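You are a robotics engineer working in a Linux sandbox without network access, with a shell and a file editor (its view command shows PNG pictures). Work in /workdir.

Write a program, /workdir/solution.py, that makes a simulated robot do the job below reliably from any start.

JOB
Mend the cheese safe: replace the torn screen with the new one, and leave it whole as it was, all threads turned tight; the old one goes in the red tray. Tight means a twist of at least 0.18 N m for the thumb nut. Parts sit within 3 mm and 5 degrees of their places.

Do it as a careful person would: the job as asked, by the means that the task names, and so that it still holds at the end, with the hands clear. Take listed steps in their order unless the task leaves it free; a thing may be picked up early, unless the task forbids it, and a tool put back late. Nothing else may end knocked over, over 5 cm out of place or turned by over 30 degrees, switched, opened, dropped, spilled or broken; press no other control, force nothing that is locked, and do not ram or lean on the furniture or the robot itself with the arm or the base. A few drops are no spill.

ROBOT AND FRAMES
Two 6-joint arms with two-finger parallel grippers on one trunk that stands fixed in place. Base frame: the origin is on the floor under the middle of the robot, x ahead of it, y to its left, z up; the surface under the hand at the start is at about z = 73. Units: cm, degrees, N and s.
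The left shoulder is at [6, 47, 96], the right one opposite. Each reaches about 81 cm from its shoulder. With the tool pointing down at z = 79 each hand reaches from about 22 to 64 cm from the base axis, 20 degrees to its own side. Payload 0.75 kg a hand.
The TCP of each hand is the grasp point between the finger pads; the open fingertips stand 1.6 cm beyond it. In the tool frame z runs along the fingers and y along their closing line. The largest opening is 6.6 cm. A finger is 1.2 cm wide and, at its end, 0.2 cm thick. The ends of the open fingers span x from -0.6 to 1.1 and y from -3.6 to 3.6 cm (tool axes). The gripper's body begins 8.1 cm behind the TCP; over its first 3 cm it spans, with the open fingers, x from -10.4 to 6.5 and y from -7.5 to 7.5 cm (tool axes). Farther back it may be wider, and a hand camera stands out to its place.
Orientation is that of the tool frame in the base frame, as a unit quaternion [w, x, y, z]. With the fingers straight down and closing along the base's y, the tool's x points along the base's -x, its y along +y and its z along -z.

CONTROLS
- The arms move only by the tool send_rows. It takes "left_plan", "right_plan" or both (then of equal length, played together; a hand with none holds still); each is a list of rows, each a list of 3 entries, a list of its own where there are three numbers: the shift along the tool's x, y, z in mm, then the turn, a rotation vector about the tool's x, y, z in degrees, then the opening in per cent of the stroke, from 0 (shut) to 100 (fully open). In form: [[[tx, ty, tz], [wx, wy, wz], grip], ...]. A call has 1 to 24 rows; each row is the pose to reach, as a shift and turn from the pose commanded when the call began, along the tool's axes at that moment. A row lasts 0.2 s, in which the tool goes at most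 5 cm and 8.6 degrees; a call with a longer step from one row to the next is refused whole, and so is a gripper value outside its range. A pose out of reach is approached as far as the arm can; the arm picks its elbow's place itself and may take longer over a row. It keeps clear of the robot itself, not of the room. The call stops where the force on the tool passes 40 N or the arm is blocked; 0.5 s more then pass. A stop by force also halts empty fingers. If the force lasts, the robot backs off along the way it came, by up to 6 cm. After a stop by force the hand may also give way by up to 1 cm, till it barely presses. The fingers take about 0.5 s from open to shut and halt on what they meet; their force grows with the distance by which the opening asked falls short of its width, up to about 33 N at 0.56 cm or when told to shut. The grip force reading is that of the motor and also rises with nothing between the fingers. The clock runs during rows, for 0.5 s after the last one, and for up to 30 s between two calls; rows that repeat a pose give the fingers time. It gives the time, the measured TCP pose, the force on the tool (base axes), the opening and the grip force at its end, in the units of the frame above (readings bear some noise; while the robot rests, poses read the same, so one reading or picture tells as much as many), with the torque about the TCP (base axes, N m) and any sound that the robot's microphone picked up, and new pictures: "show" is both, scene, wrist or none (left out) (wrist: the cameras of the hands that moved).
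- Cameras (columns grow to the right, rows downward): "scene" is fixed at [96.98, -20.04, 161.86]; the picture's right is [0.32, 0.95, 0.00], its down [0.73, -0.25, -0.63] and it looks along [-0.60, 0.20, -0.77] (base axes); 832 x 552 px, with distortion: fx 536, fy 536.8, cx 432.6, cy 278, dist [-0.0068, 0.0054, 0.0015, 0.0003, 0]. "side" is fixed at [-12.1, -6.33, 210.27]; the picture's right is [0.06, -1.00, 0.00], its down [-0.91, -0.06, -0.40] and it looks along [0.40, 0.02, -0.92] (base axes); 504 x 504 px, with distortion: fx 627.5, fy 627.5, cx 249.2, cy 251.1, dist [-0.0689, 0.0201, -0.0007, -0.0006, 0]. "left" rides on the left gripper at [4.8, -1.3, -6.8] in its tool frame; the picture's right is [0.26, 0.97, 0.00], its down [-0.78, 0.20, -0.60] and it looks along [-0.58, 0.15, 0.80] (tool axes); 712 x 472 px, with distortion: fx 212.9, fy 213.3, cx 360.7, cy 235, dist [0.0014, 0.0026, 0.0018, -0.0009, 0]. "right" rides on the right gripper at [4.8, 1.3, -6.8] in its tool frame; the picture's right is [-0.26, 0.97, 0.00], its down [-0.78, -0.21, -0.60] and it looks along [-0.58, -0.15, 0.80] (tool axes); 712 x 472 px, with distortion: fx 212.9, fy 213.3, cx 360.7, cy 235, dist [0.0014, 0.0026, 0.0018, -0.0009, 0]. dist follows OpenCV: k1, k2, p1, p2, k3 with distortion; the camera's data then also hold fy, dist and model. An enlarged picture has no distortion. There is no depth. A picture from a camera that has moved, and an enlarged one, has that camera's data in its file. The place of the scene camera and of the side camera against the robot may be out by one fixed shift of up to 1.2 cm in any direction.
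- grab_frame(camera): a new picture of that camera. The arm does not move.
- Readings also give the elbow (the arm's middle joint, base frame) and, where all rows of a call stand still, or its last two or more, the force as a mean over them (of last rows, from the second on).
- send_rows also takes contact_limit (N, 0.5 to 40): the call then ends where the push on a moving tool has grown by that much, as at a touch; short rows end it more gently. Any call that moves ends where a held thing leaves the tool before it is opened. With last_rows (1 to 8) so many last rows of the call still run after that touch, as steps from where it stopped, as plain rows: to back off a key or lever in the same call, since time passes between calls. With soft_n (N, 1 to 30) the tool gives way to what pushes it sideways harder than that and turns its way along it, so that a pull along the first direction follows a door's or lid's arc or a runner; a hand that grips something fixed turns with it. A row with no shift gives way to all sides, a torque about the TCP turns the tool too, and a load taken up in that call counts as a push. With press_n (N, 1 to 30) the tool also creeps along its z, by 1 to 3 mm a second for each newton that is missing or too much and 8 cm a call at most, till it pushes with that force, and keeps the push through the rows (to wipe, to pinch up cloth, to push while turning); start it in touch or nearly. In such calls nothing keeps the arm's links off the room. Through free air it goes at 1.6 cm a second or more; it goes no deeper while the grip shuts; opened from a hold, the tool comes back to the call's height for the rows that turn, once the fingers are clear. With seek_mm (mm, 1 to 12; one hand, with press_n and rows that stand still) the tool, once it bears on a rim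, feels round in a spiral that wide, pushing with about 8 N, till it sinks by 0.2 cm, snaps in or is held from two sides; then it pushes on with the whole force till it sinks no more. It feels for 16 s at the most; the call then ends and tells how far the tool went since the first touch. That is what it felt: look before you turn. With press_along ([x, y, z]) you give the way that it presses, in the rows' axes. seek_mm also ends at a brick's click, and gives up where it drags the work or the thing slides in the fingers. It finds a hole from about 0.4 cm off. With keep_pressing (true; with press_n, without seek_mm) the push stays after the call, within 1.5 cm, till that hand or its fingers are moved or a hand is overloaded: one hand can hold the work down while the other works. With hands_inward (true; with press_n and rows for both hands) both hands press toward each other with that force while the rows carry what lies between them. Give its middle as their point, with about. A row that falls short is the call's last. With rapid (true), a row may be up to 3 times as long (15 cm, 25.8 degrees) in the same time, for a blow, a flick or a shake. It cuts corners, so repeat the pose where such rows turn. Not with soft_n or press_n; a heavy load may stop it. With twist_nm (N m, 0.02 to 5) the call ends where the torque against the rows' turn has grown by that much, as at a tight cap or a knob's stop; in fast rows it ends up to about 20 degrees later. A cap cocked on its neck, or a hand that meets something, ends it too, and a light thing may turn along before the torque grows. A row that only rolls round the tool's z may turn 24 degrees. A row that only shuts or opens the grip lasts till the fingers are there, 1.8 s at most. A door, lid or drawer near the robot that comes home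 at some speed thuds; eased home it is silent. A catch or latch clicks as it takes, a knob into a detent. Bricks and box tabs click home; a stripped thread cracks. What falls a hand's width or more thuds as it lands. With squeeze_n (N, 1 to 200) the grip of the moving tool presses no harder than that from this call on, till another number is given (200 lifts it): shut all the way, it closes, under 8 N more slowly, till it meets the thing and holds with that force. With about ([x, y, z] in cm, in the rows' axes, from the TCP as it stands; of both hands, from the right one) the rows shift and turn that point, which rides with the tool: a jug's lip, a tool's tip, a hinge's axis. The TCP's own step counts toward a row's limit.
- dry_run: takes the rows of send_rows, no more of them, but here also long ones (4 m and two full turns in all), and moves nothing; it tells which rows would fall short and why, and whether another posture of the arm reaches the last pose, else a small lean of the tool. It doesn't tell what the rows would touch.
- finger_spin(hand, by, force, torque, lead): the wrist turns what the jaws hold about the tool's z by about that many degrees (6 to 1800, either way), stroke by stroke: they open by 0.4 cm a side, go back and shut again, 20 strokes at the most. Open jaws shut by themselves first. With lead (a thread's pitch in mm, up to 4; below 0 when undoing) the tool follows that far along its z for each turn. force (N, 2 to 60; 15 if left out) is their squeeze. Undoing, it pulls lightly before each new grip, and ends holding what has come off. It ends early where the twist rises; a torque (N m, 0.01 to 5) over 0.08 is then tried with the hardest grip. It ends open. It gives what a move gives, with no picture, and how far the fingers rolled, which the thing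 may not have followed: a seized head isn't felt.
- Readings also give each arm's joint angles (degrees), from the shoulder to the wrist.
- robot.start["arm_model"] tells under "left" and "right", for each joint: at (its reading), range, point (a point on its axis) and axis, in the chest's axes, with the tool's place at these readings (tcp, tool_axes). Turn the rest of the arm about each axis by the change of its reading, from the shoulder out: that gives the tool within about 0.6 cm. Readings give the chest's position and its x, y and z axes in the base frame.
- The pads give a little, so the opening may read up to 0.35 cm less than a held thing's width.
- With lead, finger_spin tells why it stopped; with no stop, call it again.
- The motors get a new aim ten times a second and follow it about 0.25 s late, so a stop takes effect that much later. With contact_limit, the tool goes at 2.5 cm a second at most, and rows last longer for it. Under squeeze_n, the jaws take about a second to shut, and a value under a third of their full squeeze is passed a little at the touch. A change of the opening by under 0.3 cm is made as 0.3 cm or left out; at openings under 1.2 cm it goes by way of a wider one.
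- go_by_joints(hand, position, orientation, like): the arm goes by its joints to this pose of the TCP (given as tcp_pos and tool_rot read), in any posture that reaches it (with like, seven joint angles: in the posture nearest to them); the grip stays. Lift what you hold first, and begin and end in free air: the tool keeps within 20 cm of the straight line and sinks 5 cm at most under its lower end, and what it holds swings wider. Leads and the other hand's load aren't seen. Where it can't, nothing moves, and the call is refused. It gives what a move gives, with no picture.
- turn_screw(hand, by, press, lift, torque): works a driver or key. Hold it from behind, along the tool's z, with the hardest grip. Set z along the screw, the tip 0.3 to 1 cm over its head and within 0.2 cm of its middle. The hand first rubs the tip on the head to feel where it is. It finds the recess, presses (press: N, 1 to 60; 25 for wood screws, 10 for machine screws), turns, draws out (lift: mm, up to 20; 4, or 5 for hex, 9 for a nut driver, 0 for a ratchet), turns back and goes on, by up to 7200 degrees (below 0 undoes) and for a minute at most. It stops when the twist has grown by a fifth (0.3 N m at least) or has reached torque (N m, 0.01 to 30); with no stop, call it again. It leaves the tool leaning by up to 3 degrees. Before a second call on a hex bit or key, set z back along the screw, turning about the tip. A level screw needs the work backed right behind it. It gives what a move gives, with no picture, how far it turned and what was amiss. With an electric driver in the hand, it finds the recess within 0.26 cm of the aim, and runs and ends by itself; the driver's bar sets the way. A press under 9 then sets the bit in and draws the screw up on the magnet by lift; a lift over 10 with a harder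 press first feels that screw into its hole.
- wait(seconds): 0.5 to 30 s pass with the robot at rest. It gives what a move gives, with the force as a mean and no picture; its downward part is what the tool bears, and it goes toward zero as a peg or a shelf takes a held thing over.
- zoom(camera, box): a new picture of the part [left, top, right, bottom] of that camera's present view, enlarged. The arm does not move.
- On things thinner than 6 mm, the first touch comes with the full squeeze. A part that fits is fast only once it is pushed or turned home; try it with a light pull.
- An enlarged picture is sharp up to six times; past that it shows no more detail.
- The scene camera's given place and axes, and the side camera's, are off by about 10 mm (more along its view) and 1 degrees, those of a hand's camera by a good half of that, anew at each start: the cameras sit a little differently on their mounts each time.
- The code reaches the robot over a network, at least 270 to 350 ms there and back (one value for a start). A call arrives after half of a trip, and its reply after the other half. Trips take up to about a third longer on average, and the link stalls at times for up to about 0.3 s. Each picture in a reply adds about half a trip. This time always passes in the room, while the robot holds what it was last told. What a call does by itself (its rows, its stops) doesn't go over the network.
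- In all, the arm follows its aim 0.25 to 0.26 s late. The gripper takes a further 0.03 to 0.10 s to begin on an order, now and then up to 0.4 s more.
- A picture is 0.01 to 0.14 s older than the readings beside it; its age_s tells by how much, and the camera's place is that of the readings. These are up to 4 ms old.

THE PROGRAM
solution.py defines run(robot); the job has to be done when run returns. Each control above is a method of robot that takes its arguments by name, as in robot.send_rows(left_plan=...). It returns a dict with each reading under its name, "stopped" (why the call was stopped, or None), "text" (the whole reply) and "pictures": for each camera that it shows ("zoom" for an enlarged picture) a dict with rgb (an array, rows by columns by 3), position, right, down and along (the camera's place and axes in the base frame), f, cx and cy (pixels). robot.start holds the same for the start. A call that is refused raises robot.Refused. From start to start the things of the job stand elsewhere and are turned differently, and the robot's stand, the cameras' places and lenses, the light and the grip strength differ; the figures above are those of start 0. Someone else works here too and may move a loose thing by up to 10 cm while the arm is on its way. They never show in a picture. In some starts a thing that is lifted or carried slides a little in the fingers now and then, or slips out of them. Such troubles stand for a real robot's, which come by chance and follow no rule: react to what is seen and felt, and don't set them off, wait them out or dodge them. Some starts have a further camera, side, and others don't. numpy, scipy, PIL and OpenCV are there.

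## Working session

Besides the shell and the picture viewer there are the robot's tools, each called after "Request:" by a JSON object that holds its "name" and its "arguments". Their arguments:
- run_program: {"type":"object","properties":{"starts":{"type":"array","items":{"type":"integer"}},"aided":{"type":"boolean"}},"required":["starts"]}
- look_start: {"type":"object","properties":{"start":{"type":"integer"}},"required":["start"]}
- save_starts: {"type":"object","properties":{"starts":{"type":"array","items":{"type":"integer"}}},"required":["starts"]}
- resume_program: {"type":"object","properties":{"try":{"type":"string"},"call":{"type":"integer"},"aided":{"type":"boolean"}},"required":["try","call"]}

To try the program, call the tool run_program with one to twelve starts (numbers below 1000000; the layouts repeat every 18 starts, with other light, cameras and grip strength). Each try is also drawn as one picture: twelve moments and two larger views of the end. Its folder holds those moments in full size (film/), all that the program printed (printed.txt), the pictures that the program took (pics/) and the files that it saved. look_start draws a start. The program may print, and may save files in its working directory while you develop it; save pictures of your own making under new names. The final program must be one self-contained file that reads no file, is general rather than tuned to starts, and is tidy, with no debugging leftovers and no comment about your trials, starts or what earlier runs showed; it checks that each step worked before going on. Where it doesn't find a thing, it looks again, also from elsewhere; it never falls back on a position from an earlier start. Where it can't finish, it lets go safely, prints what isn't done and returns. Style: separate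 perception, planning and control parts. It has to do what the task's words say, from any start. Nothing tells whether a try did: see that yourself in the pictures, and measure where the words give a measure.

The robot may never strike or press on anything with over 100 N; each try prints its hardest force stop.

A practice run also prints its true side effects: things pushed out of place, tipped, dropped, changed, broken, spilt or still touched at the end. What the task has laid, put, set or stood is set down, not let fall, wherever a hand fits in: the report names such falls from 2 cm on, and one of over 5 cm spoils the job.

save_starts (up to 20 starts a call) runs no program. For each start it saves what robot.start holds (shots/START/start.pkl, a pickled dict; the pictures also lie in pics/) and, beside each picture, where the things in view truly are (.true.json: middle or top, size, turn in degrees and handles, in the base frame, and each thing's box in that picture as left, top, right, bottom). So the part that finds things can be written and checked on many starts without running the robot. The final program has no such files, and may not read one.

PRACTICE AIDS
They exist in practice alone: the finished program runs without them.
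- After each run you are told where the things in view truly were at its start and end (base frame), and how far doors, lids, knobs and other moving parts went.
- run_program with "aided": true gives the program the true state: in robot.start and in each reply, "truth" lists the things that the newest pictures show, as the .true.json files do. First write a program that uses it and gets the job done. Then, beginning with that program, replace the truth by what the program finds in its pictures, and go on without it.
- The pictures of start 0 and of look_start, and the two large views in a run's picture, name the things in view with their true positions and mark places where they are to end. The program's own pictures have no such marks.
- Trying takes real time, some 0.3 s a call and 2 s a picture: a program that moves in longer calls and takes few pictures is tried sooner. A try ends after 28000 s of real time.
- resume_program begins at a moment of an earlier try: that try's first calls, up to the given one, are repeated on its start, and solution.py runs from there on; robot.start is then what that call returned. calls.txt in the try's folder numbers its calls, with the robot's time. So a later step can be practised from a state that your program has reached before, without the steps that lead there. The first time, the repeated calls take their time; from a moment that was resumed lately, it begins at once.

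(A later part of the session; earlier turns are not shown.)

```bash
cd /workdir; cat src/i_job.py; cat dev/harness.py dev/core.py dev/v.py; cat solution.py
```

```text
# ======================================================================== the job

class Job(Crew):
    """The steps of the mending, in their order."""
    TOUR = [(0, 20, 0, 16), (35, 25, 60, 14), (0, 10, 130, 13), (-35, 25, 0, 14), (0, 15, -70, 13),
            (0, 15, -130, 13), (0, 35, 0, 15)]

    def __init__(self, robot):
        super().__init__(robot)
        self.slot, self.nuts = None, ["first nut", "second nut"]

    def steps(self):
        first, second = self.nuts
        return [("find the safe", self.find_safe), ("find the new screen and the tray", self.find_rest),
                ("take off the first nut", self.take_off, first), ("take off the second nut", self.take_off, second),
                ("take off the roof", self.take_off_roof), ("pull out the torn screen", self.pull_screen),
                ("lay the torn screen in the tray", self.lay_screen), ("put in the new screen", self.put_in_screen),
                ("put the roof back", self.put_on_roof),
                ("put the second nut back", self.put_on, second), ("tighten the second nut", self.tighten, second),
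                ("put the first nut back", self.put_on, first), ("tighten the first nut", self.tighten, first),
                ("draw the hands clear", self.retire)]

    # -------------------------------------------------------------------- looking round

    def find_safe(self):
        """Find the safe, and learn the arms' and cameras' errors by looking at it from many sides."""
        world = self.world
        self.find("safe", SHUT_SAFE)
        for side in self.plan.by_distance(world.pose("safe")[:3, 3]):
            self.retire(OTHER[side])
            for index, (swing, lean, roll, distance) in enumerate(self.TOUR):
                middle = apply(world.pose("safe"), (0, 0, ROOF_TOP))
                picture = self.regard(side, middle, distance, bearings=[self.plan.bearing(side, middle) + swing],
                                      leans=range(lean, 58, 3), rolls=[roll])
                if picture:
                    if index == 0:
                        world.balance(picture)
                    if index in (0, 3):
                        world.observe(picture, side)
                    world.observe(picture, "safe", search=index < 3)
        self.retire()
        for camera in set(world.cameras) - set(OTHER):
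            picture = self.look(camera)
            world.observe(picture, "safe", search=True)
            world.balance(picture)
        world.reshape("safe", ROOFED_SAFE)
        self.studs = dict(zip(self.nuts, sorted(STUDS, key=lambda stud: -min(
            norm((world.pose("safe") @ stud)[:3, 3] - arm.shoulder) for arm in world.arms.values()))))
        for nut, stud in self.studs.items():
            world.put(nut, "safe", stud, (0.08, 0.08, 0.02, 0, 0, 0), NUT)

    def find_rest(self):
        world = self.world
        self.find("holder", FULL_HOLDER)
        self.find("tray", TRAY)
        self.retire()
        for camera in set(world.cameras) - set(OTHER):
            picture = self.look(camera)
            for name in ("tray", "holder"):
                world.observe(picture, name, search=True)
        self.plan.bare = bare_table(self.survey())
        world.reshape("holder", HOLDER)
        world.put("new screen", "holder", HOLDER_SLOT, (0.1, 0.1, 0.05, 0, 1.5, 0.3), SCREEN)

    # -------------------------------------------------------------------- nuts

    def height(self, nut):
        """How far a nut stands over the roof."""
        return self.world.within("safe", nut)[2, 3] - ROOF_TOP

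    def steady(self, plan):
        """Let the other hand bear on the roof, so that the safe stays put while a nut is turned."""
        side = OTHER[plan.side]
        arm, touch = self.arms[side], inv(self.world.pose("safe")) @ plan.helper
        self.retire(plan.side)
        arm.open_to(0)
        self.travel(side, shift(z=4) @ plan.helper)
        self.confirm(self.look(side), "safe")
        arm.go(shift(z=0.8) @ self.world.pose("safe") @ touch, 1.0)
        arm.go(shift(z=-1.0) @ self.world.pose("safe") @ touch, 0.3, free=False)

    def let_be(self, plan):
        arm = self.arms[OTHER[plan.side]]
        arm.rise(3, 0.8, free=False)
        self.retire(arm.side)

    def on_nut(self, nut, plan, yaw):
        return shift(*self.world.pose(nut)[:3, 3]) @ nut_grip(yaw, plan.lean, self.height(nut))

    def swing(self, nut, plan, first, last):
        """Let go of a nut and go round it with open fingers, then see where it stands."""
        arm, pace = self.arms[plan.side], 8 if plan.lean else 20
        arm.open_to(4.0)
        yaws = np.linspace(first, last, int(abs(last - first) / pace) + 2)[1:]
        arm.send(arm.commands_for([self.on_nut(nut, plan, yaw) for yaw in yaws], 1.2 * pace), rapid=True, show="wrist")
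        self.world.belief.loosen(nut, (0.01, 0.01, 0.1, 0, 0, 0))
        self.confirm(self.world.picture(plan.side, arm.reply["pictures"][plan.side]), nut)
        arm.settle(self.on_nut(nut, plan, last), 0.25, 0.25, 3)

    def stroke(self, nut, plan, first, last, home, squeeze, **guard):
        """Shut on a nut and turn it along its thread, steering it towards the place where it belongs."""
        arm, pace = self.arms[plan.side], 8 if plan.lean else 20
        stray = (home - self.world.pose(nut)[:3, 3]) * (1, 1, 0)
        stray *= 0.45 / max(norm(stray), 0.45)
        climb = np.array([0, 0, PITCH * (last - first) / 360])
        poses = [shift(*climb * share + stray * min(1, 3 * share)) @ self.on_nut(nut, plan, first + share * (last - first))
                 for share in np.linspace(0, 1, int(abs(last - first) / pace) + 2)[1:]]
        commands = [arm.command] + arm.commands_for(poses, 1.2 * pace)
        arm.send(commands + commands[-1:], [0.0] * (len(commands) + 1), False, squeeze_n=squeeze, rapid=True, **guard)
        NOTE("stroke", nut, round(self.height(nut), 2), stray, arm.reading("wrist_torque"), arm.reading("force"), arm.opening)

    def begin_strokes(self, nut):
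        plan = self.plan.strokes(nut)
        NOTE("plan", plan.side, plan.lean, plan.yaws[0], plan.yaws[-1])
        self.steady(plan)
        self.approach(plan.side, nut, lambda place: self.on_nut(nut, plan, np.median(plan.yaws)), 4.0)
        return plan

    def take_off(self, nut):
        plan, world = self.begin_strokes(nut), self.world
        arm, home = self.arms[plan.side], world.pose(nut)[:3, 3]
        first, last, yaw, turned = plan.yaws[0], plan.yaws[-1], np.median(plan.yaws), 0
        while turned < 360 * (THREAD / PITCH + 0.3) or self.height(nut) < THREAD / 2:
            if turned > 720 * THREAD / PITCH:
                raise Trouble(f"the {nut} does not come loose")
            self.swing(nut, plan, yaw, first)
            self.stroke(nut, plan, first, last, home, 22)
            yaw, turned = last, turned + last - first
        yaw = np.median(plan.yaws)
        self.swing(nut, plan, last, yaw)
        self.grasp(plan.side, nut, NUT_WIDTH, 22)
        arm.rise(1.8, 0.3, free=False)
        arm.go(self.plan.overhead(plan.side, arm.pose, arm.pose[2, 3] + 3), 1.0)
        world.put(nut + " stud", "safe", self.studs[nut], (0.1, 0.1, 0, 0, 0, 0), STUD)
        self.let_be(plan)
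        self.park(plan.side, nut, 1.5, 4.2)

    def park(self, side, name, half, opening):
        place = self.plan.parking(side, name, self.upright(side, name), half)
        if place is None:
            raise Trouble(f"there is no room on the table for the {name}")
        NOTE("park", name, place[:3, 3])
        self.set_down(side, name, place, opening)

    def upright(self, side, name):
        return self.world.within(name, side)

    def take(self, name, grip, goal, opening, width, squeeze):
        """Take a round part from above, with a hand that can bring it to a goal. Returns that hand."""
        side, yaw, lean = self.plan.upright_hold(grip, name, 3, self.plan.by_distance(self.world.pose(name)[:3, 3]), goal)
        NOTE("take", name, side, yaw, lean)
        self.retire(OTHER[side])
        self.approach(side, name, lambda place: shift(*place[:3, 3]) @ grip(yaw, lean), opening)
        self.grasp(side, name, width, squeeze)
        return side

    def put_on(self, nut):
        world, stud = self.world, nut + " stud"

        def goal(side, grip):
            top = world.pose(stud)[:3, 3] + (0, 0, THREAD)
            yaws = self.plan.bearing(side, top) - heading(-grip[:3, 0]) + np.array([0, -20, 20, -40, 40])
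            return self.plan.setting(side, grip, [frame(rot_z(yaw), top) for yaw in yaws], 2.5, [nut, stud])

        side = self.take(nut, nut_grip, goal, 4.2, NUT_WIDTH, 22)
        arm, turn = self.arms[side], goal(side, world.within(nut, side))[:3, :3]
        arm.rise(5, 1.0)
        self.enter(side, nut, lambda: frame(turn, apply(world.pose(stud), (0, 0, STUD_TOP - ROOF_TOP))))
        arm.go(self.holding(side, nut, frame(turn, apply(world.pose(stud), (0, 0, THREAD - 0.3)))), 0.2, free=False)
        arm.open_to(4.2)
        world.put(nut, "safe", world.within("safe", stud) @ shift(z=THREAD), (0.05, 0.05, 0.1, 0, 0, 0))
        del world.things[stud]
        self.confirm(self.look(side), nut)
        NOTE("on", self.height(nut))
        arm.rise(4, 1.0)

    def tighten(self, nut):
        plan, world = self.begin_strokes(nut), self.world
        arm, home = self.arms[plan.side], world.pose(nut)[:3, 3]
        first, last, yaw, turned = plan.yaws[-1], plan.yaws[0], np.median(plan.yaws), 0
        while turned < 360 * (THREAD / PITCH + 1.5):
            self.swing(nut, plan, yaw, first)
            self.stroke(nut, plan, first, last, home, 10)
            yaw, turned = last, turned + first - last
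        self.swing(nut, plan, last, np.median(plan.yaws))
        arm.rise(4, 1.0)
        self.let_be(plan)

    # -------------------------------------------------------------------- roof

    def take_off_roof(self):
        world = self.world
        world.put("roof", "safe", ROOF_SEAT, (0.01, 0.01, 0.01, 0, 0, 0.05), ROOF)
        world.reshape("safe", open_safe())
        side = self.take("roof", knob_grip, lambda side, grip: self.plan.parking(side, "roof", grip, 9.6), 5.0, KNOB_WIDTH, 33)
        self.arms[side].rise(3.2, 0.4, free=False)
        world.belief.loosen("safe", on_table(0.2, 1))
        self.feel(side, "roof")
        self.park(side, "roof", 9.6, 5.0)

    def put_on_roof(self):
        world = self.world

        def goal(side, grip):
            places = [world.pose("safe") @ ROOF_SEAT @ frame(rot_z(turn)) for turn in (0, 180)]
            places.sort(key=lambda place: abs(wrap(heading(-(place @ grip)[:3, 0]) - self.plan.bearing(side, place[:3, 3]))))
            return self.plan.setting(side, grip, places, 3.5, ["roof"])

        side = self.take("roof", knob_grip, goal, 5.0, KNOB_WIDTH, 33)
        arm, seat = self.arms[side], inv(world.pose("safe")) @ goal(side, world.within("roof", side))
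        arm.rise(5, 1.0)
        self.enter(side, "roof", lambda: world.pose("safe") @ shift(z=STUD_TOP - POST_TOP) @ seat)
        arm.go(self.holding(side, "roof", world.pose("safe") @ shift(z=-0.5) @ seat), 0.25, free=False)
        NOTE("seated", step_of(inv(world.pose("safe") @ seat) @ world.pose("roof")))
        arm.open_to(5.0)
        del world.things["roof"]
        world.reshape("safe", ROOFED_SAFE)
        world.belief.loosen("safe", on_table(0.15, 0.6))
        arm.rise(3, 1.0)
        self.confirm(self.look(side), "safe")

    # -------------------------------------------------------------------- screens

    def find_tear(self):
        """Look at the screens, the nearest first, till one shows a tear from two sides."""
        world = self.world
        for slot in sorted(range(4), key=lambda slot: (world.pose("safe") @ SLOTS[slot])[0, 3]):
            areas = []
            for swing in (-25, 25):
                mesh = world.pose("safe") @ SLOTS[slot] @ shift(z=8)
                facing = heading(mesh[:3, 0] * np.sign(mesh[0, 0] + 1e-6))
                for side in self.plan.by_distance(mesh[:3, 3]):
                    self.retire(OTHER[side])
                    picture = self.regard(side, mesh[:3, 3], 15, bearings=[facing + swing, facing + 180 + swing],
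                                          leans=(25, 15, 35, 45))
                    if picture:
                        self.confirm(picture, "safe")
                        areas.append(tear_area(world, picture, slot))
                        break
            NOTE("tear", slot, areas)
            if areas and min(areas) > 0.8:
                return slot
        raise Trouble("no screen shows a tear")

    def pull_screen(self):
        world, name = self.world, "torn screen"
        if self.slot is None:
            self.slot = self.find_tear()
            world.reshape("safe", open_safe(self.slot))
            world.put(name, "safe", SLOTS[self.slot], (0.04, 0.04, 0.03, 0, 0, 0), SCREEN)
        for side in self.plan.by_distance(world.pose("tray")[:3, 3])[::-1]:
            hold = self.plan.screen_hold(side, [self.plan.slot_stand(side, self.slot)])
            if hold:
                break
        else:
            raise Trouble("neither hand can pull the torn screen out")
        arm = self.arms[side]
        self.retire(OTHER[side])
        self.approach(side, name, lambda place: place @ hold[0], 3.0)
        self.grasp(side, name, SCREEN_THICK, 30)
        arm.rise(SCREEN_LIFT, 0.7, free=False)
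        NOTE("pulled", arm.reading("force"))
        self.feel(side, name)

    def lay_screen(self):
        world, name = self.world, "torn screen"
        giver = self.arms[world.things[name].parent]
        taker = self.arms[OTHER[giver.side]]
        place, grip = self.plan.handover(giver.side, world.within(name, giver.side))
        self.travel(giver.side, self.holding(giver.side, name, place))
        self.feel(giver.side, name)
        taker.open_to(4.0)
        self.travel(taker.side, world.pose(name) @ grip @ shift(z=-7))
        for depth in (3, 0):
            world.observe(self.look(taker.side), name)
            taker.go(world.pose(name) @ grip @ shift(z=-depth), 1.0)
        world.observe(self.look(taker.side), name)
        taker.settle(world.pose(name) @ grip, 0.15, 0.15, 3)
        self.grasp(taker.side, name, SCREEN_THICK, 30)
        giver.open_to(4.0)
        giver.go(giver.pose @ shift(z=-5), 1.0)
        self.retire(giver.side)
        self.feel(taker.side, name)
        side = taker.side
        standing, path = self.plan.laying(side, 4.0)
        self.travel(side, shift(z=5) @ standing)
        self.confirm(self.look(side), "tray")
        standing, path = self.plan.laying(side, 4.0)
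        taker.go(shift(z=1) @ standing, 1.0)
        taker.go(shift(z=-0.1) @ standing, 0.3, free=False)
        taker.open_to(4.0)
        world.put(name, "tray", shift(z=-100), np.zeros(6))
        taker.follow(path, free=False)
        self.look(side)
        self.retire(side)

    def put_in_screen(self):
        world, name = self.world, "new screen"
        for side, slide in product(self.plan.by_distance(world.pose(name)[:3, 3]), (0, 0.7, 1.4, 2.5)):
            poses, lift, around = self.plan.slot_stand(side, self.slot, (0, 180))
            hold = self.plan.screen_hold(side, [([world.pose(name)], 3, self.plan.room(side, (name, OTHER[side]))),
                                                ([shift(z=slide) @ pose for pose in poses], lift - slide, around)])
            if hold:
                break
        else:
            raise Trouble("neither hand can bring the new screen to the safe")
        arm, end = self.arms[side], inv(world.pose("safe")) @ hold[1][1]
        self.retire(OTHER[side])
        self.approach(side, name, lambda place: place @ hold[0], 3.0)
        self.grasp(side, name, SCREEN_THICK, 30)
        arm.rise(3, 0.5, free=False)
        arm.go(self.plan.overhead(side, arm.pose, arm.pose[2, 3] + 3), 1.0)
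        self.enter(side, name, lambda: world.pose("safe") @ shift(z=POST_TOP - end[2, 3]) @ end)
        for height in (10, 7, 4, -0.35 * (slide == 0)):
            arm.go(self.holding(side, name, world.pose("safe") @ shift(z=height) @ end), 0.5, free=False)
            NOTE("down", height, step_of(inv(world.pose("safe") @ end) @ world.pose(name)), arm.reading("force"))
        arm.open_to(2.5)
        del world.things[name]
        world.reshape("safe", open_safe())
        arm.rise(5, 1.0)
        self.confirm(self.look(side), "safe")

"development only: logging, checkpoints, truth"
import core,time,os,pickle,copy,sys,traceback,re
from core import *
LOG=open('log.txt','a',buffering=1)
def log(*a): print(*a,file=LOG)
CUR={}
class Tap:
    "counts calls and keeps the newest truth"
    def __init__(s,robot):
        s._r=robot; s.start=robot.start; s.Refused=robot.Refused; s.n=0; s.truth=robot.start.get('truth'); s.t=robot.start.get('time_s',0); s.t0=time.time(); CUR['robot']=s
    def __getattr__(s,name):
        if name.startswith('_'): raise AttributeError(name)
        f=getattr(s._r,name)
        def call(**kw):
            s.n+=1; r=f(**kw)
            if r.get('truth'): s.truth=r['truth']
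            s.t=r.get('time_s',s.t)
            for c in r.get('pictures') or {}: open('picidx.txt','a').write(f'{s.n} {c}\n')
            extra={k:v for k,v in r.items() if not k.startswith(('left','right','chest','stopped in')) and k not in('text','truth','pictures','time_s','arm_model','taken') and v and name!='zoom'}
            if extra: log(f'  !! call {s.n} {name}',extra)
            return r
        return call
    def __reduce__(s): return (type(None),())
    def tr(s,*names): return ' '.join(f"[{t['name']} {t.get('centre')} {t['yaw']} {t.get('tilt')}]" for t in s.truth or [] if t['name'] in names)
last=[None]; SAVE=[True]
def _trace(*a): last[0]=a
def _seen(p,n,f,st,su):
    k=getattr(p,'k',None) or CUR['robot'].n; p.k=k
    log(f'     see {k} {p.camera} {n} {f.share:.2f} {f.count} {st} chi {su:.1f}')
    if SAVE[0]:
        a=last[0]; pts=a[2].points
        p.dbg=draw(p,apply(f.pose,pts),a[3],im=getattr(p,'dbg',None))
        cv2.imwrite(f'dbg_{k:04d}_{p.camera}.jpg',p.dbg[...,::-1])
def _note(*a):
    r=CUR['robot']; log(f'n{r.n} t{r.t}',*[round(float(x),2) if isinstance(x,float) else x for x in a])
core.TRACE=_trace; core.SEEN=_seen; core.NOTE=_note
def rep(A,tag=''):
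    log(f"{tag} n{A.robot.n} t{A.robot.t} P{A.pose[:3,3]} F{A.reading('force')} Tq{A.reading('wrist_torque')} o{A.opening} g{A.reading('grip_force')} q{A.joints}")
class P_(pickle.Pickler):
    def persistent_id(s,o):
        if isinstance(o,Shape):
            for k,v in vars(core).items():
                if v is o: return k
            for e in (None,0,1,2,3):
                if o.marks and (o is open_safe(e) or o is open_safe()): return f'open_safe({e})' if o is open_safe(e) else 'open_safe()'
class U_(pickle.Unpickler):
    def persistent_load(s,k): return eval(k,vars(core))
def ck(name,job):
    with open(f'ck_{name}.pkl','wb') as f: P_(f).dump((job.robot.n,job))
    log('ck',name,job.robot.n)
def load(path): return U_(open('/workdir/runs/'+path+'.pkl','rb')).load()
def unck(robot,path):
    robot.n,job=load(path); job.robot=robot
    for a in job.arms.values(): a.robot=robot
    return job
def state(job):
    W=job.world
    return ' '.join(f"[{n} {W.pose(n)[:3,3]} {heading(W.pose(n)[:3,0]):.0f}]" for n in W.things if W.shape(n).solids and 'stud' not in n)
def play(job,first=0,last=99):
    r=job.robot
    for k,(title,step,*args) in enumerate(job.steps()):
        if not first<=k<=last: continue
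        log(f'== {k} {title} n{r.n} t{r.t} real {time.time()-r.t0:.0f}'); ck(str(k),job)
        try: job.attempt(step,*args) if hasattr(job,'attempt') else step(*args)
        except Exception as e:
            log(traceback.format_exc()); print('FAILED',k,title,repr(e)); return False
        log('   believe',state(job))
        if r.truth: log('   truth',' '.join(f"[{t['name']} {t.get('centre')} {t['yaw']} {t.get('tilt')}]" for t in r.truth if t['name'] not in('fly screen','scrap tray')))
    log(f'== end n{r.n} t{r.t} real {time.time()-r.t0:.0f}'); ck('end',job); return True

def pics(run):
    "call number -> (camera, loader)"
    idx=[l.split() for l in open(f'/workdir/runs/{run}/picidx.txt')]; fs=sorted(glob.glob(f'/workdir/runs/{run}/pics/*.png'),key=lambda f:int(os.path.basename(f).split('_')[0]))[-len(idx):]
    return {int(n):(c,lambda f=f,c=c:loadpic(run,int(os.path.basename(f).split('_')[0]),c)) for (n,c),f in zip(idx,fs)}
import glob,pickle,json,sys,os
TRACE=lambda *a:None
SEEN=lambda *a:None
NOTE=lambda *a:None
for _f in sorted(glob.glob('/workdir/src/[a-z]_*.py')): exec(compile(open(_f).read(),_f,'exec'),globals())
np.set_printoptions(precision=2,suppress=True,linewidth=200)
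def get(th,n): return [t for t in th if t['name']==n]
def truth(s):
    th={}
    for f in glob.glob(f'/workdir/shots/{s}/pics/*.true.json'):
        for t in json.load(open(f))['things']:
            th[(t['name'],tuple(t.get('centre',t.get('top'))))]=t
    return list(th.values())
def safe_frame(t): return frame(rot_z(t['yaw']+90),[t['centre'][0],t['centre'][1],73])
def rpose(r,h):
    q=r[h+'_tool_rot']; return frame(Rotation.from_quat([q[1],q[2],q[3],q[0]]).as_matrix(),r[h+'_tcp_pos'])
def draw(pic,pts,good=None,k=1,im=None):
    if im is None: im=cv2.resize(pic.rgb,None,fx=k,fy=k,interpolation=cv2.INTER_CUBIC)
    for j,p in enumerate(pic.project(pts)):
        if abs(p).max()<5000: cv2.circle(im,tuple(int(round(v*16)) for v in (p+.5)*k-.5),13,(0,255,0) if good is None or good[j] else (255,0,255),-1,cv2.LINE_AA,4)
    return im
def sheet(ims,cols,out='/tmp/m.png'):
    h=max(i.shape[0] for i in ims); w=max(i.shape[1] for i in ims); W=np.zeros((h*((len(ims)+cols-1)//cols),w*cols,3),np.uint8)
    for i,im in enumerate(ims): W[(i//cols)*h:(i//cols)*h+im.shape[0],(i%cols)*w:(i%cols)*w+im.shape[1]]=im
    cv2.imwrite(out,W[...,::-1])

def loadpic(run,n,cam):
    d=json.load(open(f'/workdir/runs/{run}/pics/{n:03d}_{cam}.json')); d['rgb']=cv2.imread(f'/workdir/runs/{run}/pics/{n:03d}_{cam}.png')[...,::-1].copy(); return d
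"compact log: v.py RUN [from_step] [to_step] [-s]"
import sys,re,glob
a=[x for x in sys.argv[1:] if x[0]!='-']; lo=int(a[1]) if len(a)>1 else 0; hi=int(a[2]) if len(a)>2 else 99; k=lo
for f in sorted(glob.glob(f'/workdir/runs/{a[0]}/log.txt')):
    print('#####',f.split('/')[-2]); ns=0
    for l in open(f):
        if l.startswith('== ') and l.split()[1]!='end': k=int(l.split()[1]); ns=0
        if not lo<=k<=hi or l.startswith('ck'): continue
        if l.startswith('     see') and '-s' not in sys.argv:
            m=re.search(r' (\d\.\d\d) (\d+) \[.*chi (\S+)',l)
            if float(m[1])>=.55 and float(m[3])<30 or '-q' in sys.argv: continue
        if l.startswith(('   believe','   truth')) and '-t' not in sys.argv: continue
        if ' stroke ' in l and '-k' not in sys.argv:
            ns+=1
            if ns>1: continue
        if l.startswith(('    ^','    ~')): continue
        l=re.sub(r'\s+',' ',l.rstrip()).replace('[ ','[').replace('/workdir/','')
        print(l[:400 if '-t' in sys.argv else 170])
import sys; sys.path.insert(0,'/workdir/dev')
from harness import *
def run(robot):
    play(Job(Tap(robot)))
```

```bash
cd /workdir; python3 dev/v.py '013*' 2 5 -t; ls runs/013_start1 | head -20
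```

```text
##### 013_start1
== 2 take off the first nut n66 t123.7 real 105
n66 t123.7 plan right 42 5.0 81.0
n80 t155.8 stroke first nut 0.0 [0.05 0.05 -0. ] [-0.01 -0.18 -0.14] [-16. -9.7 0.1] 2.52
n176 t411.0 park first nut [36. -15. 72.87]
 believe [safe [48.1 6.71 72.87] 3] [first nut [36.22 -14.75 72.87] 45] [second nut [40. 14.09 89.07] 3] [holder [55.39 33.56 72.87] 3] [tray [58.05 -19.81 72.87] -68] [new screen [55.39 33.56 73.87] 3]
 truth [cheese safe [47.3, 7.0, 81.8] -87.0 0] [new screen [54.6, 33.5, 80.4] -86.0 0] [safe roof [47.3, 7.0, 90.2] -87.0 0] [thumb nut [39.1, 14.3, 90.0] -87.0 0] [thumb nut [35.5, -14.4, 73.8] 53.0 0] [torn screen [39.9, 6.6, 81.6] -87.0 0] [red tray [57.3, -19.4, 74.2] -68.0 0]
== 3 take off the second nut n183 t425.6 real 638
n183 t425.6 plan left 0 -194.07 105.93
n197 t456.0 stroke second nut -0.05 [-0.15 -0.11 0. ] [0.1 -0.01 -0.14] [8.3 -8.4 -4. ] 2.44
n228 t550.2 park second nut [48. 59. 72.91]
 see 230 left second nut 0.46 17 [-0.24 0.11 -0.12 -0.26 -0.46 0. ] chi 3.8
 see 230 left second nut 0.46 17 [-0.24 0.11 -0.12 -0.26 -0.46 0. ] chi 3.8
 believe [safe [47.53 7.19 72.9 ] 1] [first nut [36.22 -14.7 72.9 ] 45] [second nut [48.05 59.05 72.9 ] 60] [holder [55.39 33.56 72.9 ] 3] [tray [58.04 -19.81 72.9 ] -68] [new screen [55.39 33.56 73.9 ] 3]
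 truth [cheese safe [47.0, 7.3, 81.8] -88.0 0] [new screen [54.6, 33.5, 80.4] -86.0 0] [safe roof [47.0, 7.3, 90.2] -88.0 0] [thumb nut [47.1, 59.1, 73.8] -150.0 0] [thumb nut [35.5, -14.4, 73.8] 53.0 0] [torn screen [39.6, 7.0, 81.6] -88.0 0] [screen holder [54.6, 33.5, 74.5] -86.0 0]
== 4 take off the roof n235 t564.5 real 877
n235 t564.5 take roof left -43.8 6
n248 t584.7 park roof [64. 57. 72.91]
 believe [safe [47.46 7.19 72.92] 2] [first nut [36.2 -14.68 72.92] 45] [second nut [48.03 59.04 72.92] 60] [holder [55.35 33.58 72.92] 3] [tray [58.01 -19.79 72.92] -68] [new screen [55.35 33.58 73.92] 3] [roof [64.13 56.95 72.92] 90]
 truth [cheese safe [47.1, 10.8, 81.8] -111.0 0] [new screen [54.6, 33.5, 80.4] -86.0 0] [safe roof [63.1, 57.1, 75.0] 0.0 0] [thumb nut [47.1, 59.1, 73.8] -150.0 0] [thumb nut [35.5, -14.4, 73.8] 53.0 0] [torn screen [40.2, 13.5, 81.6] -111.0 0] [screen holder [54.6, 33.5, 74.5] -86.0 0]
== 5 pull out the torn screen n255 t599.6 real 912
 see 258 left safe 0.15 102 [-0.14 0.09 -0.08 0.04 0.11 0.17] chi 0.4
 see 258 left safe 0.28 200 [0.46 1.86 -0.22 -0.16 0.25 -13.91] chi 21.5
Traceback (most recent call last):
 File "dev/harness.py", line 64, in play
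 try: job.attempt(step,*args) if hasattr(job,'attempt') else step(*args)
 ~~~~^^^^^^^
 File "src/i_job.py", line 248, in pull_screen
 self.slot = self.find_tear()
 ~~~~~~~~~~~~~~^^
 File "src/i_job.py", line 237, in find_tear
 self.confirm(picture, "safe")
 File "src/h_crew.py", line 94, in confirm
 raise Moved(root)
core.Moved: the safe is not where it was

##### 013_start10
== 2 take off the first nut n66 t123.1 real 102
n66 t123.1 plan right 0 -102.05 197.95
n81 t158.7 stroke first nut -0.05 [-0.02 0.03 0. ] [-0.21 0.18 -0.12] [8.5 8.6 7.2] 2.46
n122 t263.0 park first nut [50. -43. 72.98]
 believe [safe [42.32 5.92 72.98] -35] [first nut [50. -42.92 72.98] -75] [second nut [40.41 16.71 89.18] -35] [holder [53.19 30.57 72.98] 33] [tray [54.78 -22.96 72.98] -68] [new screen [53.19 30.57 73.98] 33]
 truth [cheese safe [41.9, 6.4, 81.8] -125.0 0] [new screen [52.7, 31.2, 80.4] -57.0 0] [safe roof [41.9, 6.4, 90.2] -125.0 0] [thumb nut [39.9, 17.2, 90.0] -125.0 0] [thumb nut [49.7, -42.5, 73.8] 83.0 0] [torn screen [35.8, 10.6, 81.6] -125.0 0] [red tray [54.5, -22.3, 74.2] -68.0 0] [screen holder [52.7, 31.2, 74.5] -57.0 0]
== 3 take off the second nut n129 t275.8 real 345
n129 t275.8 plan left 0 -191.36 108.64
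n144 t308.1 stroke second nut -0.11 [-0.05 -0.07 0. ] [0.01 0.04 -0.12] [3.2 -1.4 -0.5] 2.46
n178 t409.1 park second nut [50. 53. 72.99]
 believe [safe [42.14 5.92 72.99] -35] [first nut [50.03 -42.92 72.99] -75] [second nut [49.83 53.02 72.99] 15] [holder [53.19 30.59 72.99] 33] [tray [54.8 -22.95 72.99] -68] [new screen [53.19 30.59 73.99] 33]
 truth [cheese safe [41.8, 6.5, 81.8] -124.0 0] [new screen [52.7, 31.2, 80.4] -57.0 0] [safe roof [41.8, 6.5, 90.2] -124.0 0] [thumb nut [49.0, 53.5, 73.8] 173.0 0] [thumb nut [49.7, -42.5, 73.8] 83.0 0] [torn screen [35.7, 10.7, 81.6] -124.0 0] [screen holder [52.7, 31.2, 74.5] -57.0 0]
== 4 take off the roof n185 t423.6 real 550
n185 t423.6 take roof left -48.66 6
Traceback (most recent call last):
 File "dev/harness.py", line 64, in play
 try: job.attempt(step,*args) if hasattr(job,'attempt') else step(*args)
 ~~~~^^^^^^^
 File "src/i_job.py", line 199, in take_off_roof
 self.park(side, "roof", 9.6, 5.0)
 File "src/i_job.py", line 141, in park
 raise Trouble(f"there is no room on the table for the {name}")
core.Trouble: there is no room on the table for the roof

##### 013_start8
== 2 take off the first nut n66 t114.9 real 101
n66 t114.9 plan right 0 -106.44 193.56
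n80 t146.4 stroke first nut -0.08 [0.04 0.02 0. ] [0.2 -0.04 -0.17] [-0.8 0.1 2.3] 2.46
n112 t237.7 park first nut [50. -51. 72.97]
 believe [safe [40.08 -0.94 72.97] -26] [first nut [50.22 -51.04 72.97] -75] [second nut [36.5 9.42 89.17] -26] [holder [45.88 29.93 72.97] -20] [tray [37.28 -25.62 72.97] -18] [new screen [45.88 29.93 73.97] -20]
 truth [cheese safe [39.9, -1.1, 81.8] -116.0 0] [new screen [46.1, 29.5, 80.4] -110.0 0] [safe roof [39.9, -1.1, 90.2] -116.0 0] [thumb nut [36.3, 9.2, 90.0] -116.0 0] [thumb nut [49.8, -51.2, 73.8] 68.0 0] [torn screen [33.2, 2.1, 81.6] -116.0 0] [red tray [36.9, -25.9, 74.2] -108.0 0] [screen holder [46.1, 29.5, 74.5] -110.0 0]
== 3 take off the second nut n119 t251.1 real 318
n119 t251.1 plan left 0 -200.95 99.05
n135 t284.2 stroke second nut -0.03 [0.13 0.03 0. ] [0.05 0.16 -0.19] [-0.7 2.4 -0.5] 2.46
n172 t381.8 park second nut [50. 51. 73.]
 believe [safe [39.84 -0.79 73. ] -26] [first nut [50.21 -51. 73. ] -75] [second nut [50.1 51.06 73. ] 30] [holder [45.83 29.95 73. ] -20] [tray [37.24 -25.6 73. ] -18] [new screen [45.83 29.95 74. ] -20]
 truth [cheese safe [39.9, -1.1, 81.8] -116.0 0] [new screen [46.1, 29.5, 80.4] -110.0 0] [safe roof [39.9, -1.1, 90.2] -116.0 0] [thumb nut [50.4, 50.6, 73.8] 169.0 0] [thumb nut [49.8, -51.2, 73.8] 68.0 0] [torn screen [33.2, 2.1, 81.6] -116.0 0] [screen holder [46.1, 29.5, 74.5] -110.0 0] [red tray [36.9, -25.9, 74.2] -108.0 0]
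== 4 take off the roof n179 t395.1 real 505
n179 t395.1 take roof right 53.81 6
n191 t414.5 park roof [64. -41. 73.01]
 !! call 192 send_rows {'stopped': 'stopped in row 7 (right hand): the held thing left the tool; the commanded pose is now the measured one'}
Traceback (most recent call last):
 File "dev/harness.py", line 64, in play
 try: job.attempt(step,*args) if hasattr(job,'attempt') else step(*args)
 ~~~~^^^^^^^
 File "src/i_job.py", line 199, in take_off_roof
 self.park(side, "roof", 9.6, 5.0)
 File "src/i_job.py", line 143, in park
 self.set_down(side, name, place, opening)
 File "src/h_crew.py", line 136, in set_down
 self.travel(side, shift(z=6) @ self.holding(side, name, place))
 File "src/h_crew.py", line 28, in travel
 self.arms[side].follow(self.plan.route(side, pose))
 File "src/g_control.py", line 108, in follow
 self.send(self.commands_for(poses), **options)
 File "src/g_control.py", line 80, in send
 raise Stopped(f"the {self.side} arm {self.reply['stopped']}")
core.Stopped: the right arm stopped in row 7 (right hand): the held thing left the tool; the commanded pose is now the measured one

calls.txt
ck_0.pkl
ck_1.pkl
ck_2.pkl
ck_3.pkl
ck_4.pkl
ck_5.pkl
dbg_0008_left.jpg
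dbg_0010_left.jpg
dbg_0012_left.jpg
dbg_0014_left.jpg
dbg_0016_left.jpg
dbg_0018_left.jpg
dbg_0020_left.jpg
dbg_0022_left.jpg
dbg_0024_left.jpg
dbg_0027_right.jpg
dbg_0029_right.jpg
dbg_0031_right.jpg
dbg_0033_right.jpg
```

```bash
cd /workdir; ls runs/013_start1 | tail -22; tail -25 runs/013_start1/calls.txt | cut -c1-200; grep -A22 '== 4' runs/013_start1/log.txt | cut -c1-200; cat runs/013_start1/printed.txt | tail -20
```

```text
dbg_0213_left.jpg
dbg_0216_left.jpg
dbg_0219_left.jpg
dbg_0222_left.jpg
dbg_0224_left.jpg
dbg_0230_left.jpg
dbg_0235_left.jpg
dbg_0239_left.jpg
dbg_0241_left.jpg
dbg_0243_left.jpg
dbg_0246_left.jpg
dbg_0248_left.jpg
dbg_0250_left.jpg
dbg_0255_left.jpg
dbg_0258_left.jpg
film
film.png
log.txt
picidx.txt
pics
printed.txt
solution.py
234 564.5 s send_rows
235 564.8 s grab_frame
236 566.2 s send_rows
237 572.0 s send_rows
238 573.0 s send_rows
239 573.3 s grab_frame
240 575.7 s send_rows
241 576.0 s grab_frame
242 578.0 s send_rows
243 578.3 s grab_frame
244 579.7 s send_rows
245 581.3 s send_rows
246 581.7 s grab_frame
247 584.7 s send_rows
248 585.0 s grab_frame
249 591.0 s send_rows
250 591.3 s grab_frame
251 593.6 s send_rows
252 595.7 s send_rows
253 597.0 s send_rows
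254 599.6 s send_rows
255 600.0 s grab_frame
256 605.9 s send_rows
257 607.2 s send_rows
258 607.5 s grab_frame
== 4 take off the roof n235 t564.5 real 877
ck 4 235
n235 t564.5 take roof left -43.8 6
     see 239 left roof 0.94 185 [ 0.01 -0.02 -0.04 -0.01  0.06  0.41] chi 0.4
     see 241 left roof 0.91 218 [-0.01  0.02 -0.02  0.02  0.04  0.02] chi 0.0
     see 243 left roof 0.85 220 [-0.07  0.02 -0.    0.09 -0.02 -0.03] chi 0.6
     see 246 left roof 0.87 205 [ 0.06 -0.11  0.   -0.13  0.09  0.03] chi 0.7
     see 248 left roof 0.85 220 [ 0.07 -0.08 -0.   -1.65 -1.67 -0.26] chi 3.0
n248 t584.7 park roof [64.   57.   72.91]
     see 250 left roof 0.84 201 [-0.05  0.01 -0.    0.28  0.59  0.73] chi 0.5
     see 255 left roof 0.95 213 [-0.06 -0.15 -0.19  0.16  0.1   0.02] chi 2.7
   believe [safe [47.46  7.19 72.92] 2] [first nut [ 36.2  -14.68  72.92] 45] [second nut [48.03 59.04 72.92] 60] [holder [55.35 33.58 72.92] 3] [tray [ 58.01 -19.79  72.92] -68] [new screen [55.35 33
   truth [cheese safe [47.1, 10.8, 81.8] -111.0 0] [new screen [54.6, 33.5, 80.4] -86.0 0] [safe roof [63.1, 57.1, 75.0] 0.0 0] [thumb nut [47.1, 59.1, 73.8] -150.0 0] [thumb nut [35.5, -14.4, 73.8] 5
== 5 pull out the torn screen n255 t599.6 real 912
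ck 5 255
     see 258 left safe 0.15 102 [-0.14  0.09 -0.08  0.04  0.11  0.17] chi 0.4
     see 258 left safe 0.28 200 [  0.46   1.86  -0.22  -0.16   0.25 -13.91] chi 21.5
Traceback (most recent call last):
  File "/workdir/dev/harness.py", line 64, in play
    try: job.attempt(step,*args) if hasattr(job,'attempt') else step(*args)
                                                                ~~~~^^^^^^^
  File "/workdir/src/i_job.py", line 248, in pull_screen
    self.slot = self.find_tear()
FAILED 5 pull out the torn screen Moved('the safe is not where it was')
```

```bash
cd /workdir; r=runs/013_start1; python3 mont.py 3 600 $r/dbg_02{39,41,43,45,46,47,48,49,50,51,52,53,54,55,56,57,58}_left.jpg 2>&1 | tail -1; ls $r/dbg_02[3-9]*; cat mont.py
```

```text
FileNotFoundError: [Errno 2] No such file or directory: 'runs/013_start1/dbg_0245_left.jpg'
runs/013_start1/dbg_0230_left.jpg
runs/013_start1/dbg_0235_left.jpg
runs/013_start1/dbg_0239_left.jpg
runs/013_start1/dbg_0241_left.jpg
runs/013_start1/dbg_0243_left.jpg
runs/013_start1/dbg_0246_left.jpg
runs/013_start1/dbg_0248_left.jpg
runs/013_start1/dbg_0250_left.jpg
runs/013_start1/dbg_0255_left.jpg
runs/013_start1/dbg_0258_left.jpg
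import sys
from PIL import Image, ImageDraw
def mont(files,out,cols=2,w=712):
    ims=[Image.open(f).convert('RGB') for f in files]
    ims=[im.resize((w,int(im.height*w/im.width))) if im.width>w else im for im in ims]
    h=max(i.height for i in ims)
    W=Image.new('RGB',(w*cols,h*((len(ims)+cols-1)//cols)))
    for i,im in enumerate(ims):
        ImageDraw.Draw(im).text((3,3),files[i].split('/')[-1],fill=(255,255,0))
        W.paste(im,((i%cols)*w,(i//cols)*h))
    W.save(out)
if __name__=='__main__':
    mont(sys.argv[3:],'/tmp/m.png',int(sys.argv[1]),int(sys.argv[2]))
```

```bash
cd /workdir; r=runs/013_start1; python3 mont.py 2 712 $r/dbg_02{43,46,48,50,55,58}_left.jpg
```

```text
(no output)
```

View /tmp/m.png

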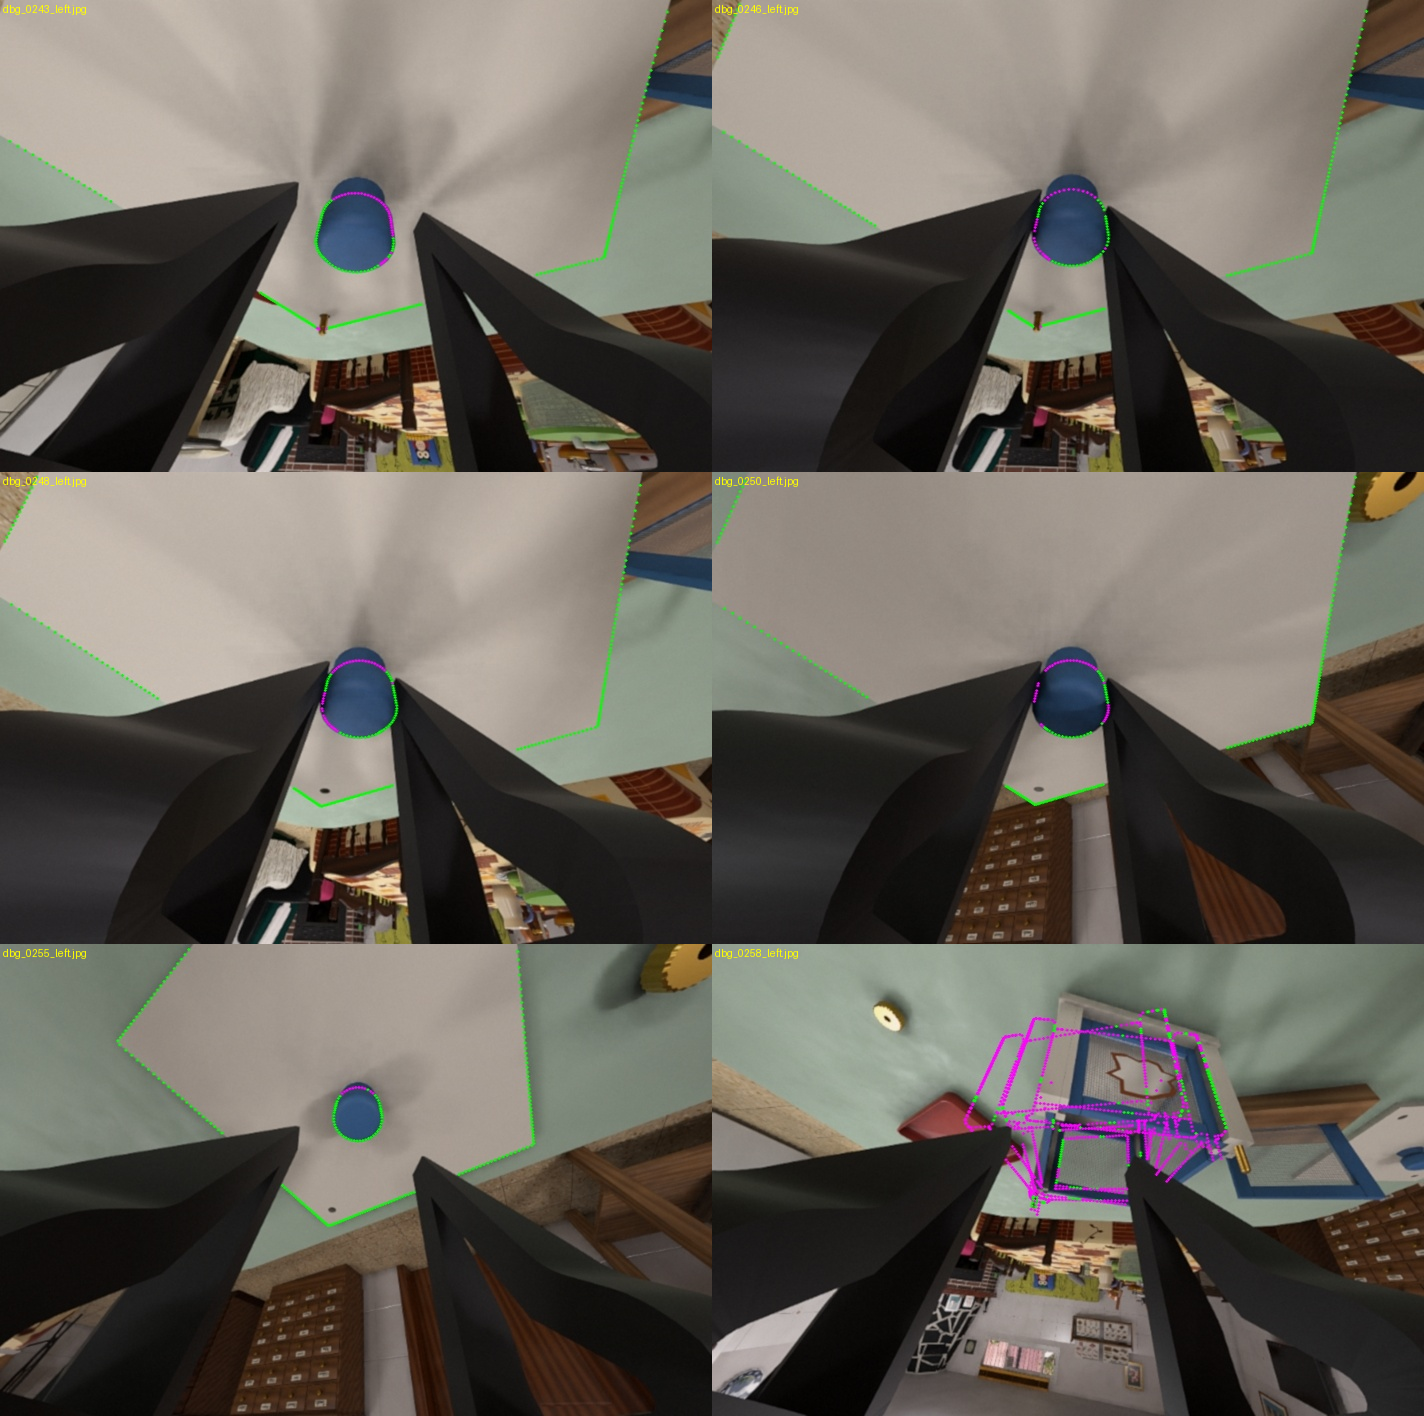

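```bash
cd /workdir; grep -A12 '== 4' runs/013_start8/log.txt | cut -c1-160; grep -A12 '== 4' runs/013_start10/log.txt | cut -c1-160; r=runs/013_start8; ls $r/film; ls $r/pics | tail -4; python3 mont.py 2 712 $r/dbg_0191_right.jpg $(ls $r/film/* | tail -3)
```

```text
== 4 take off the roof n179 t395.1 real 505
ck 4 179
n179 t395.1 take roof right 53.81 6
     see 183 right roof 0.92 167 [ 0.17  0.02  0.02  0.04 -0.03  0.82] chi 1.9
     see 185 right safe 0.70 7 [-0.    0.01  0.    0.    0.    0.02] chi 0.0
     see 185 right roof 0.89 200 [ 0.01 -0.02  0.01 -0.    0.08 -0.03] chi 0.6
     see 187 right safe 0.58 7 [-0.01  0.01  0.    0.01  0.    0.01] chi 0.0
     see 187 right roof 0.84 182 [ 0.02 -0.01 -0.02  0.01  0.04  0.  ] chi 0.2
     see 189 right roof 0.84 162 [-0.03 -0.04  0.02  0.11  0.41  0.1 ] chi 0.2
     see 191 right roof 0.85 165 [ 0.    0.    0.    0.16 -0.04  0.01] chi 0.0
n191 t414.5 park roof [ 64.   -41.    73.01]
  !! call 192 send_rows {'stopped': 'stopped in row 7 (right hand): the held thing left the tool; the commanded pose is now the measured one'}
Traceback (most recent call last):
== 4 take off the roof n185 t423.6 real 550
ck 4 185
n185 t423.6 take roof left -48.66 6
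     see 188 left roof 0.94 173 [-0.08  0.02  0.02  0.03  0.05  0.05] chi 0.3
     see 190 left roof 0.88 177 [-0.    0.03 -0.01  0.01  0.1   0.03] chi 0.3
     see 192 left roof 0.87 183 [-0.05 -0.   -0.04  0.02  0.04  0.03] chi 0.2
     see 194 left roof 0.89 166 [ 0.09  0.01  0.03 -0.22 -0.06 -0.  ] chi 0.4
     see 196 left roof 0.87 164 [ 0.04 -0.   -0.   -0.33 -0.92 -0.12] chi 0.5
Traceback (most recent call last):
  File "/workdir/dev/harness.py", line 64, in play
    try: job.attempt(step,*args) if hasattr(job,'attempt') else step(*args)
                                                                ~~~~^^^^^^^
  File "/workdir/src/i_job.py", line 199, in take_off_roof
00_0s.png
01_19s.png
02_48s.png
03_70s.png
04_91s.png
05_115s.png
06_141s.png
07_184s.png
08_228s.png
09_275s.png
10_345s.png
11_418s.png
224_right.json
224_right.png
226_right.json
226_right.png
```

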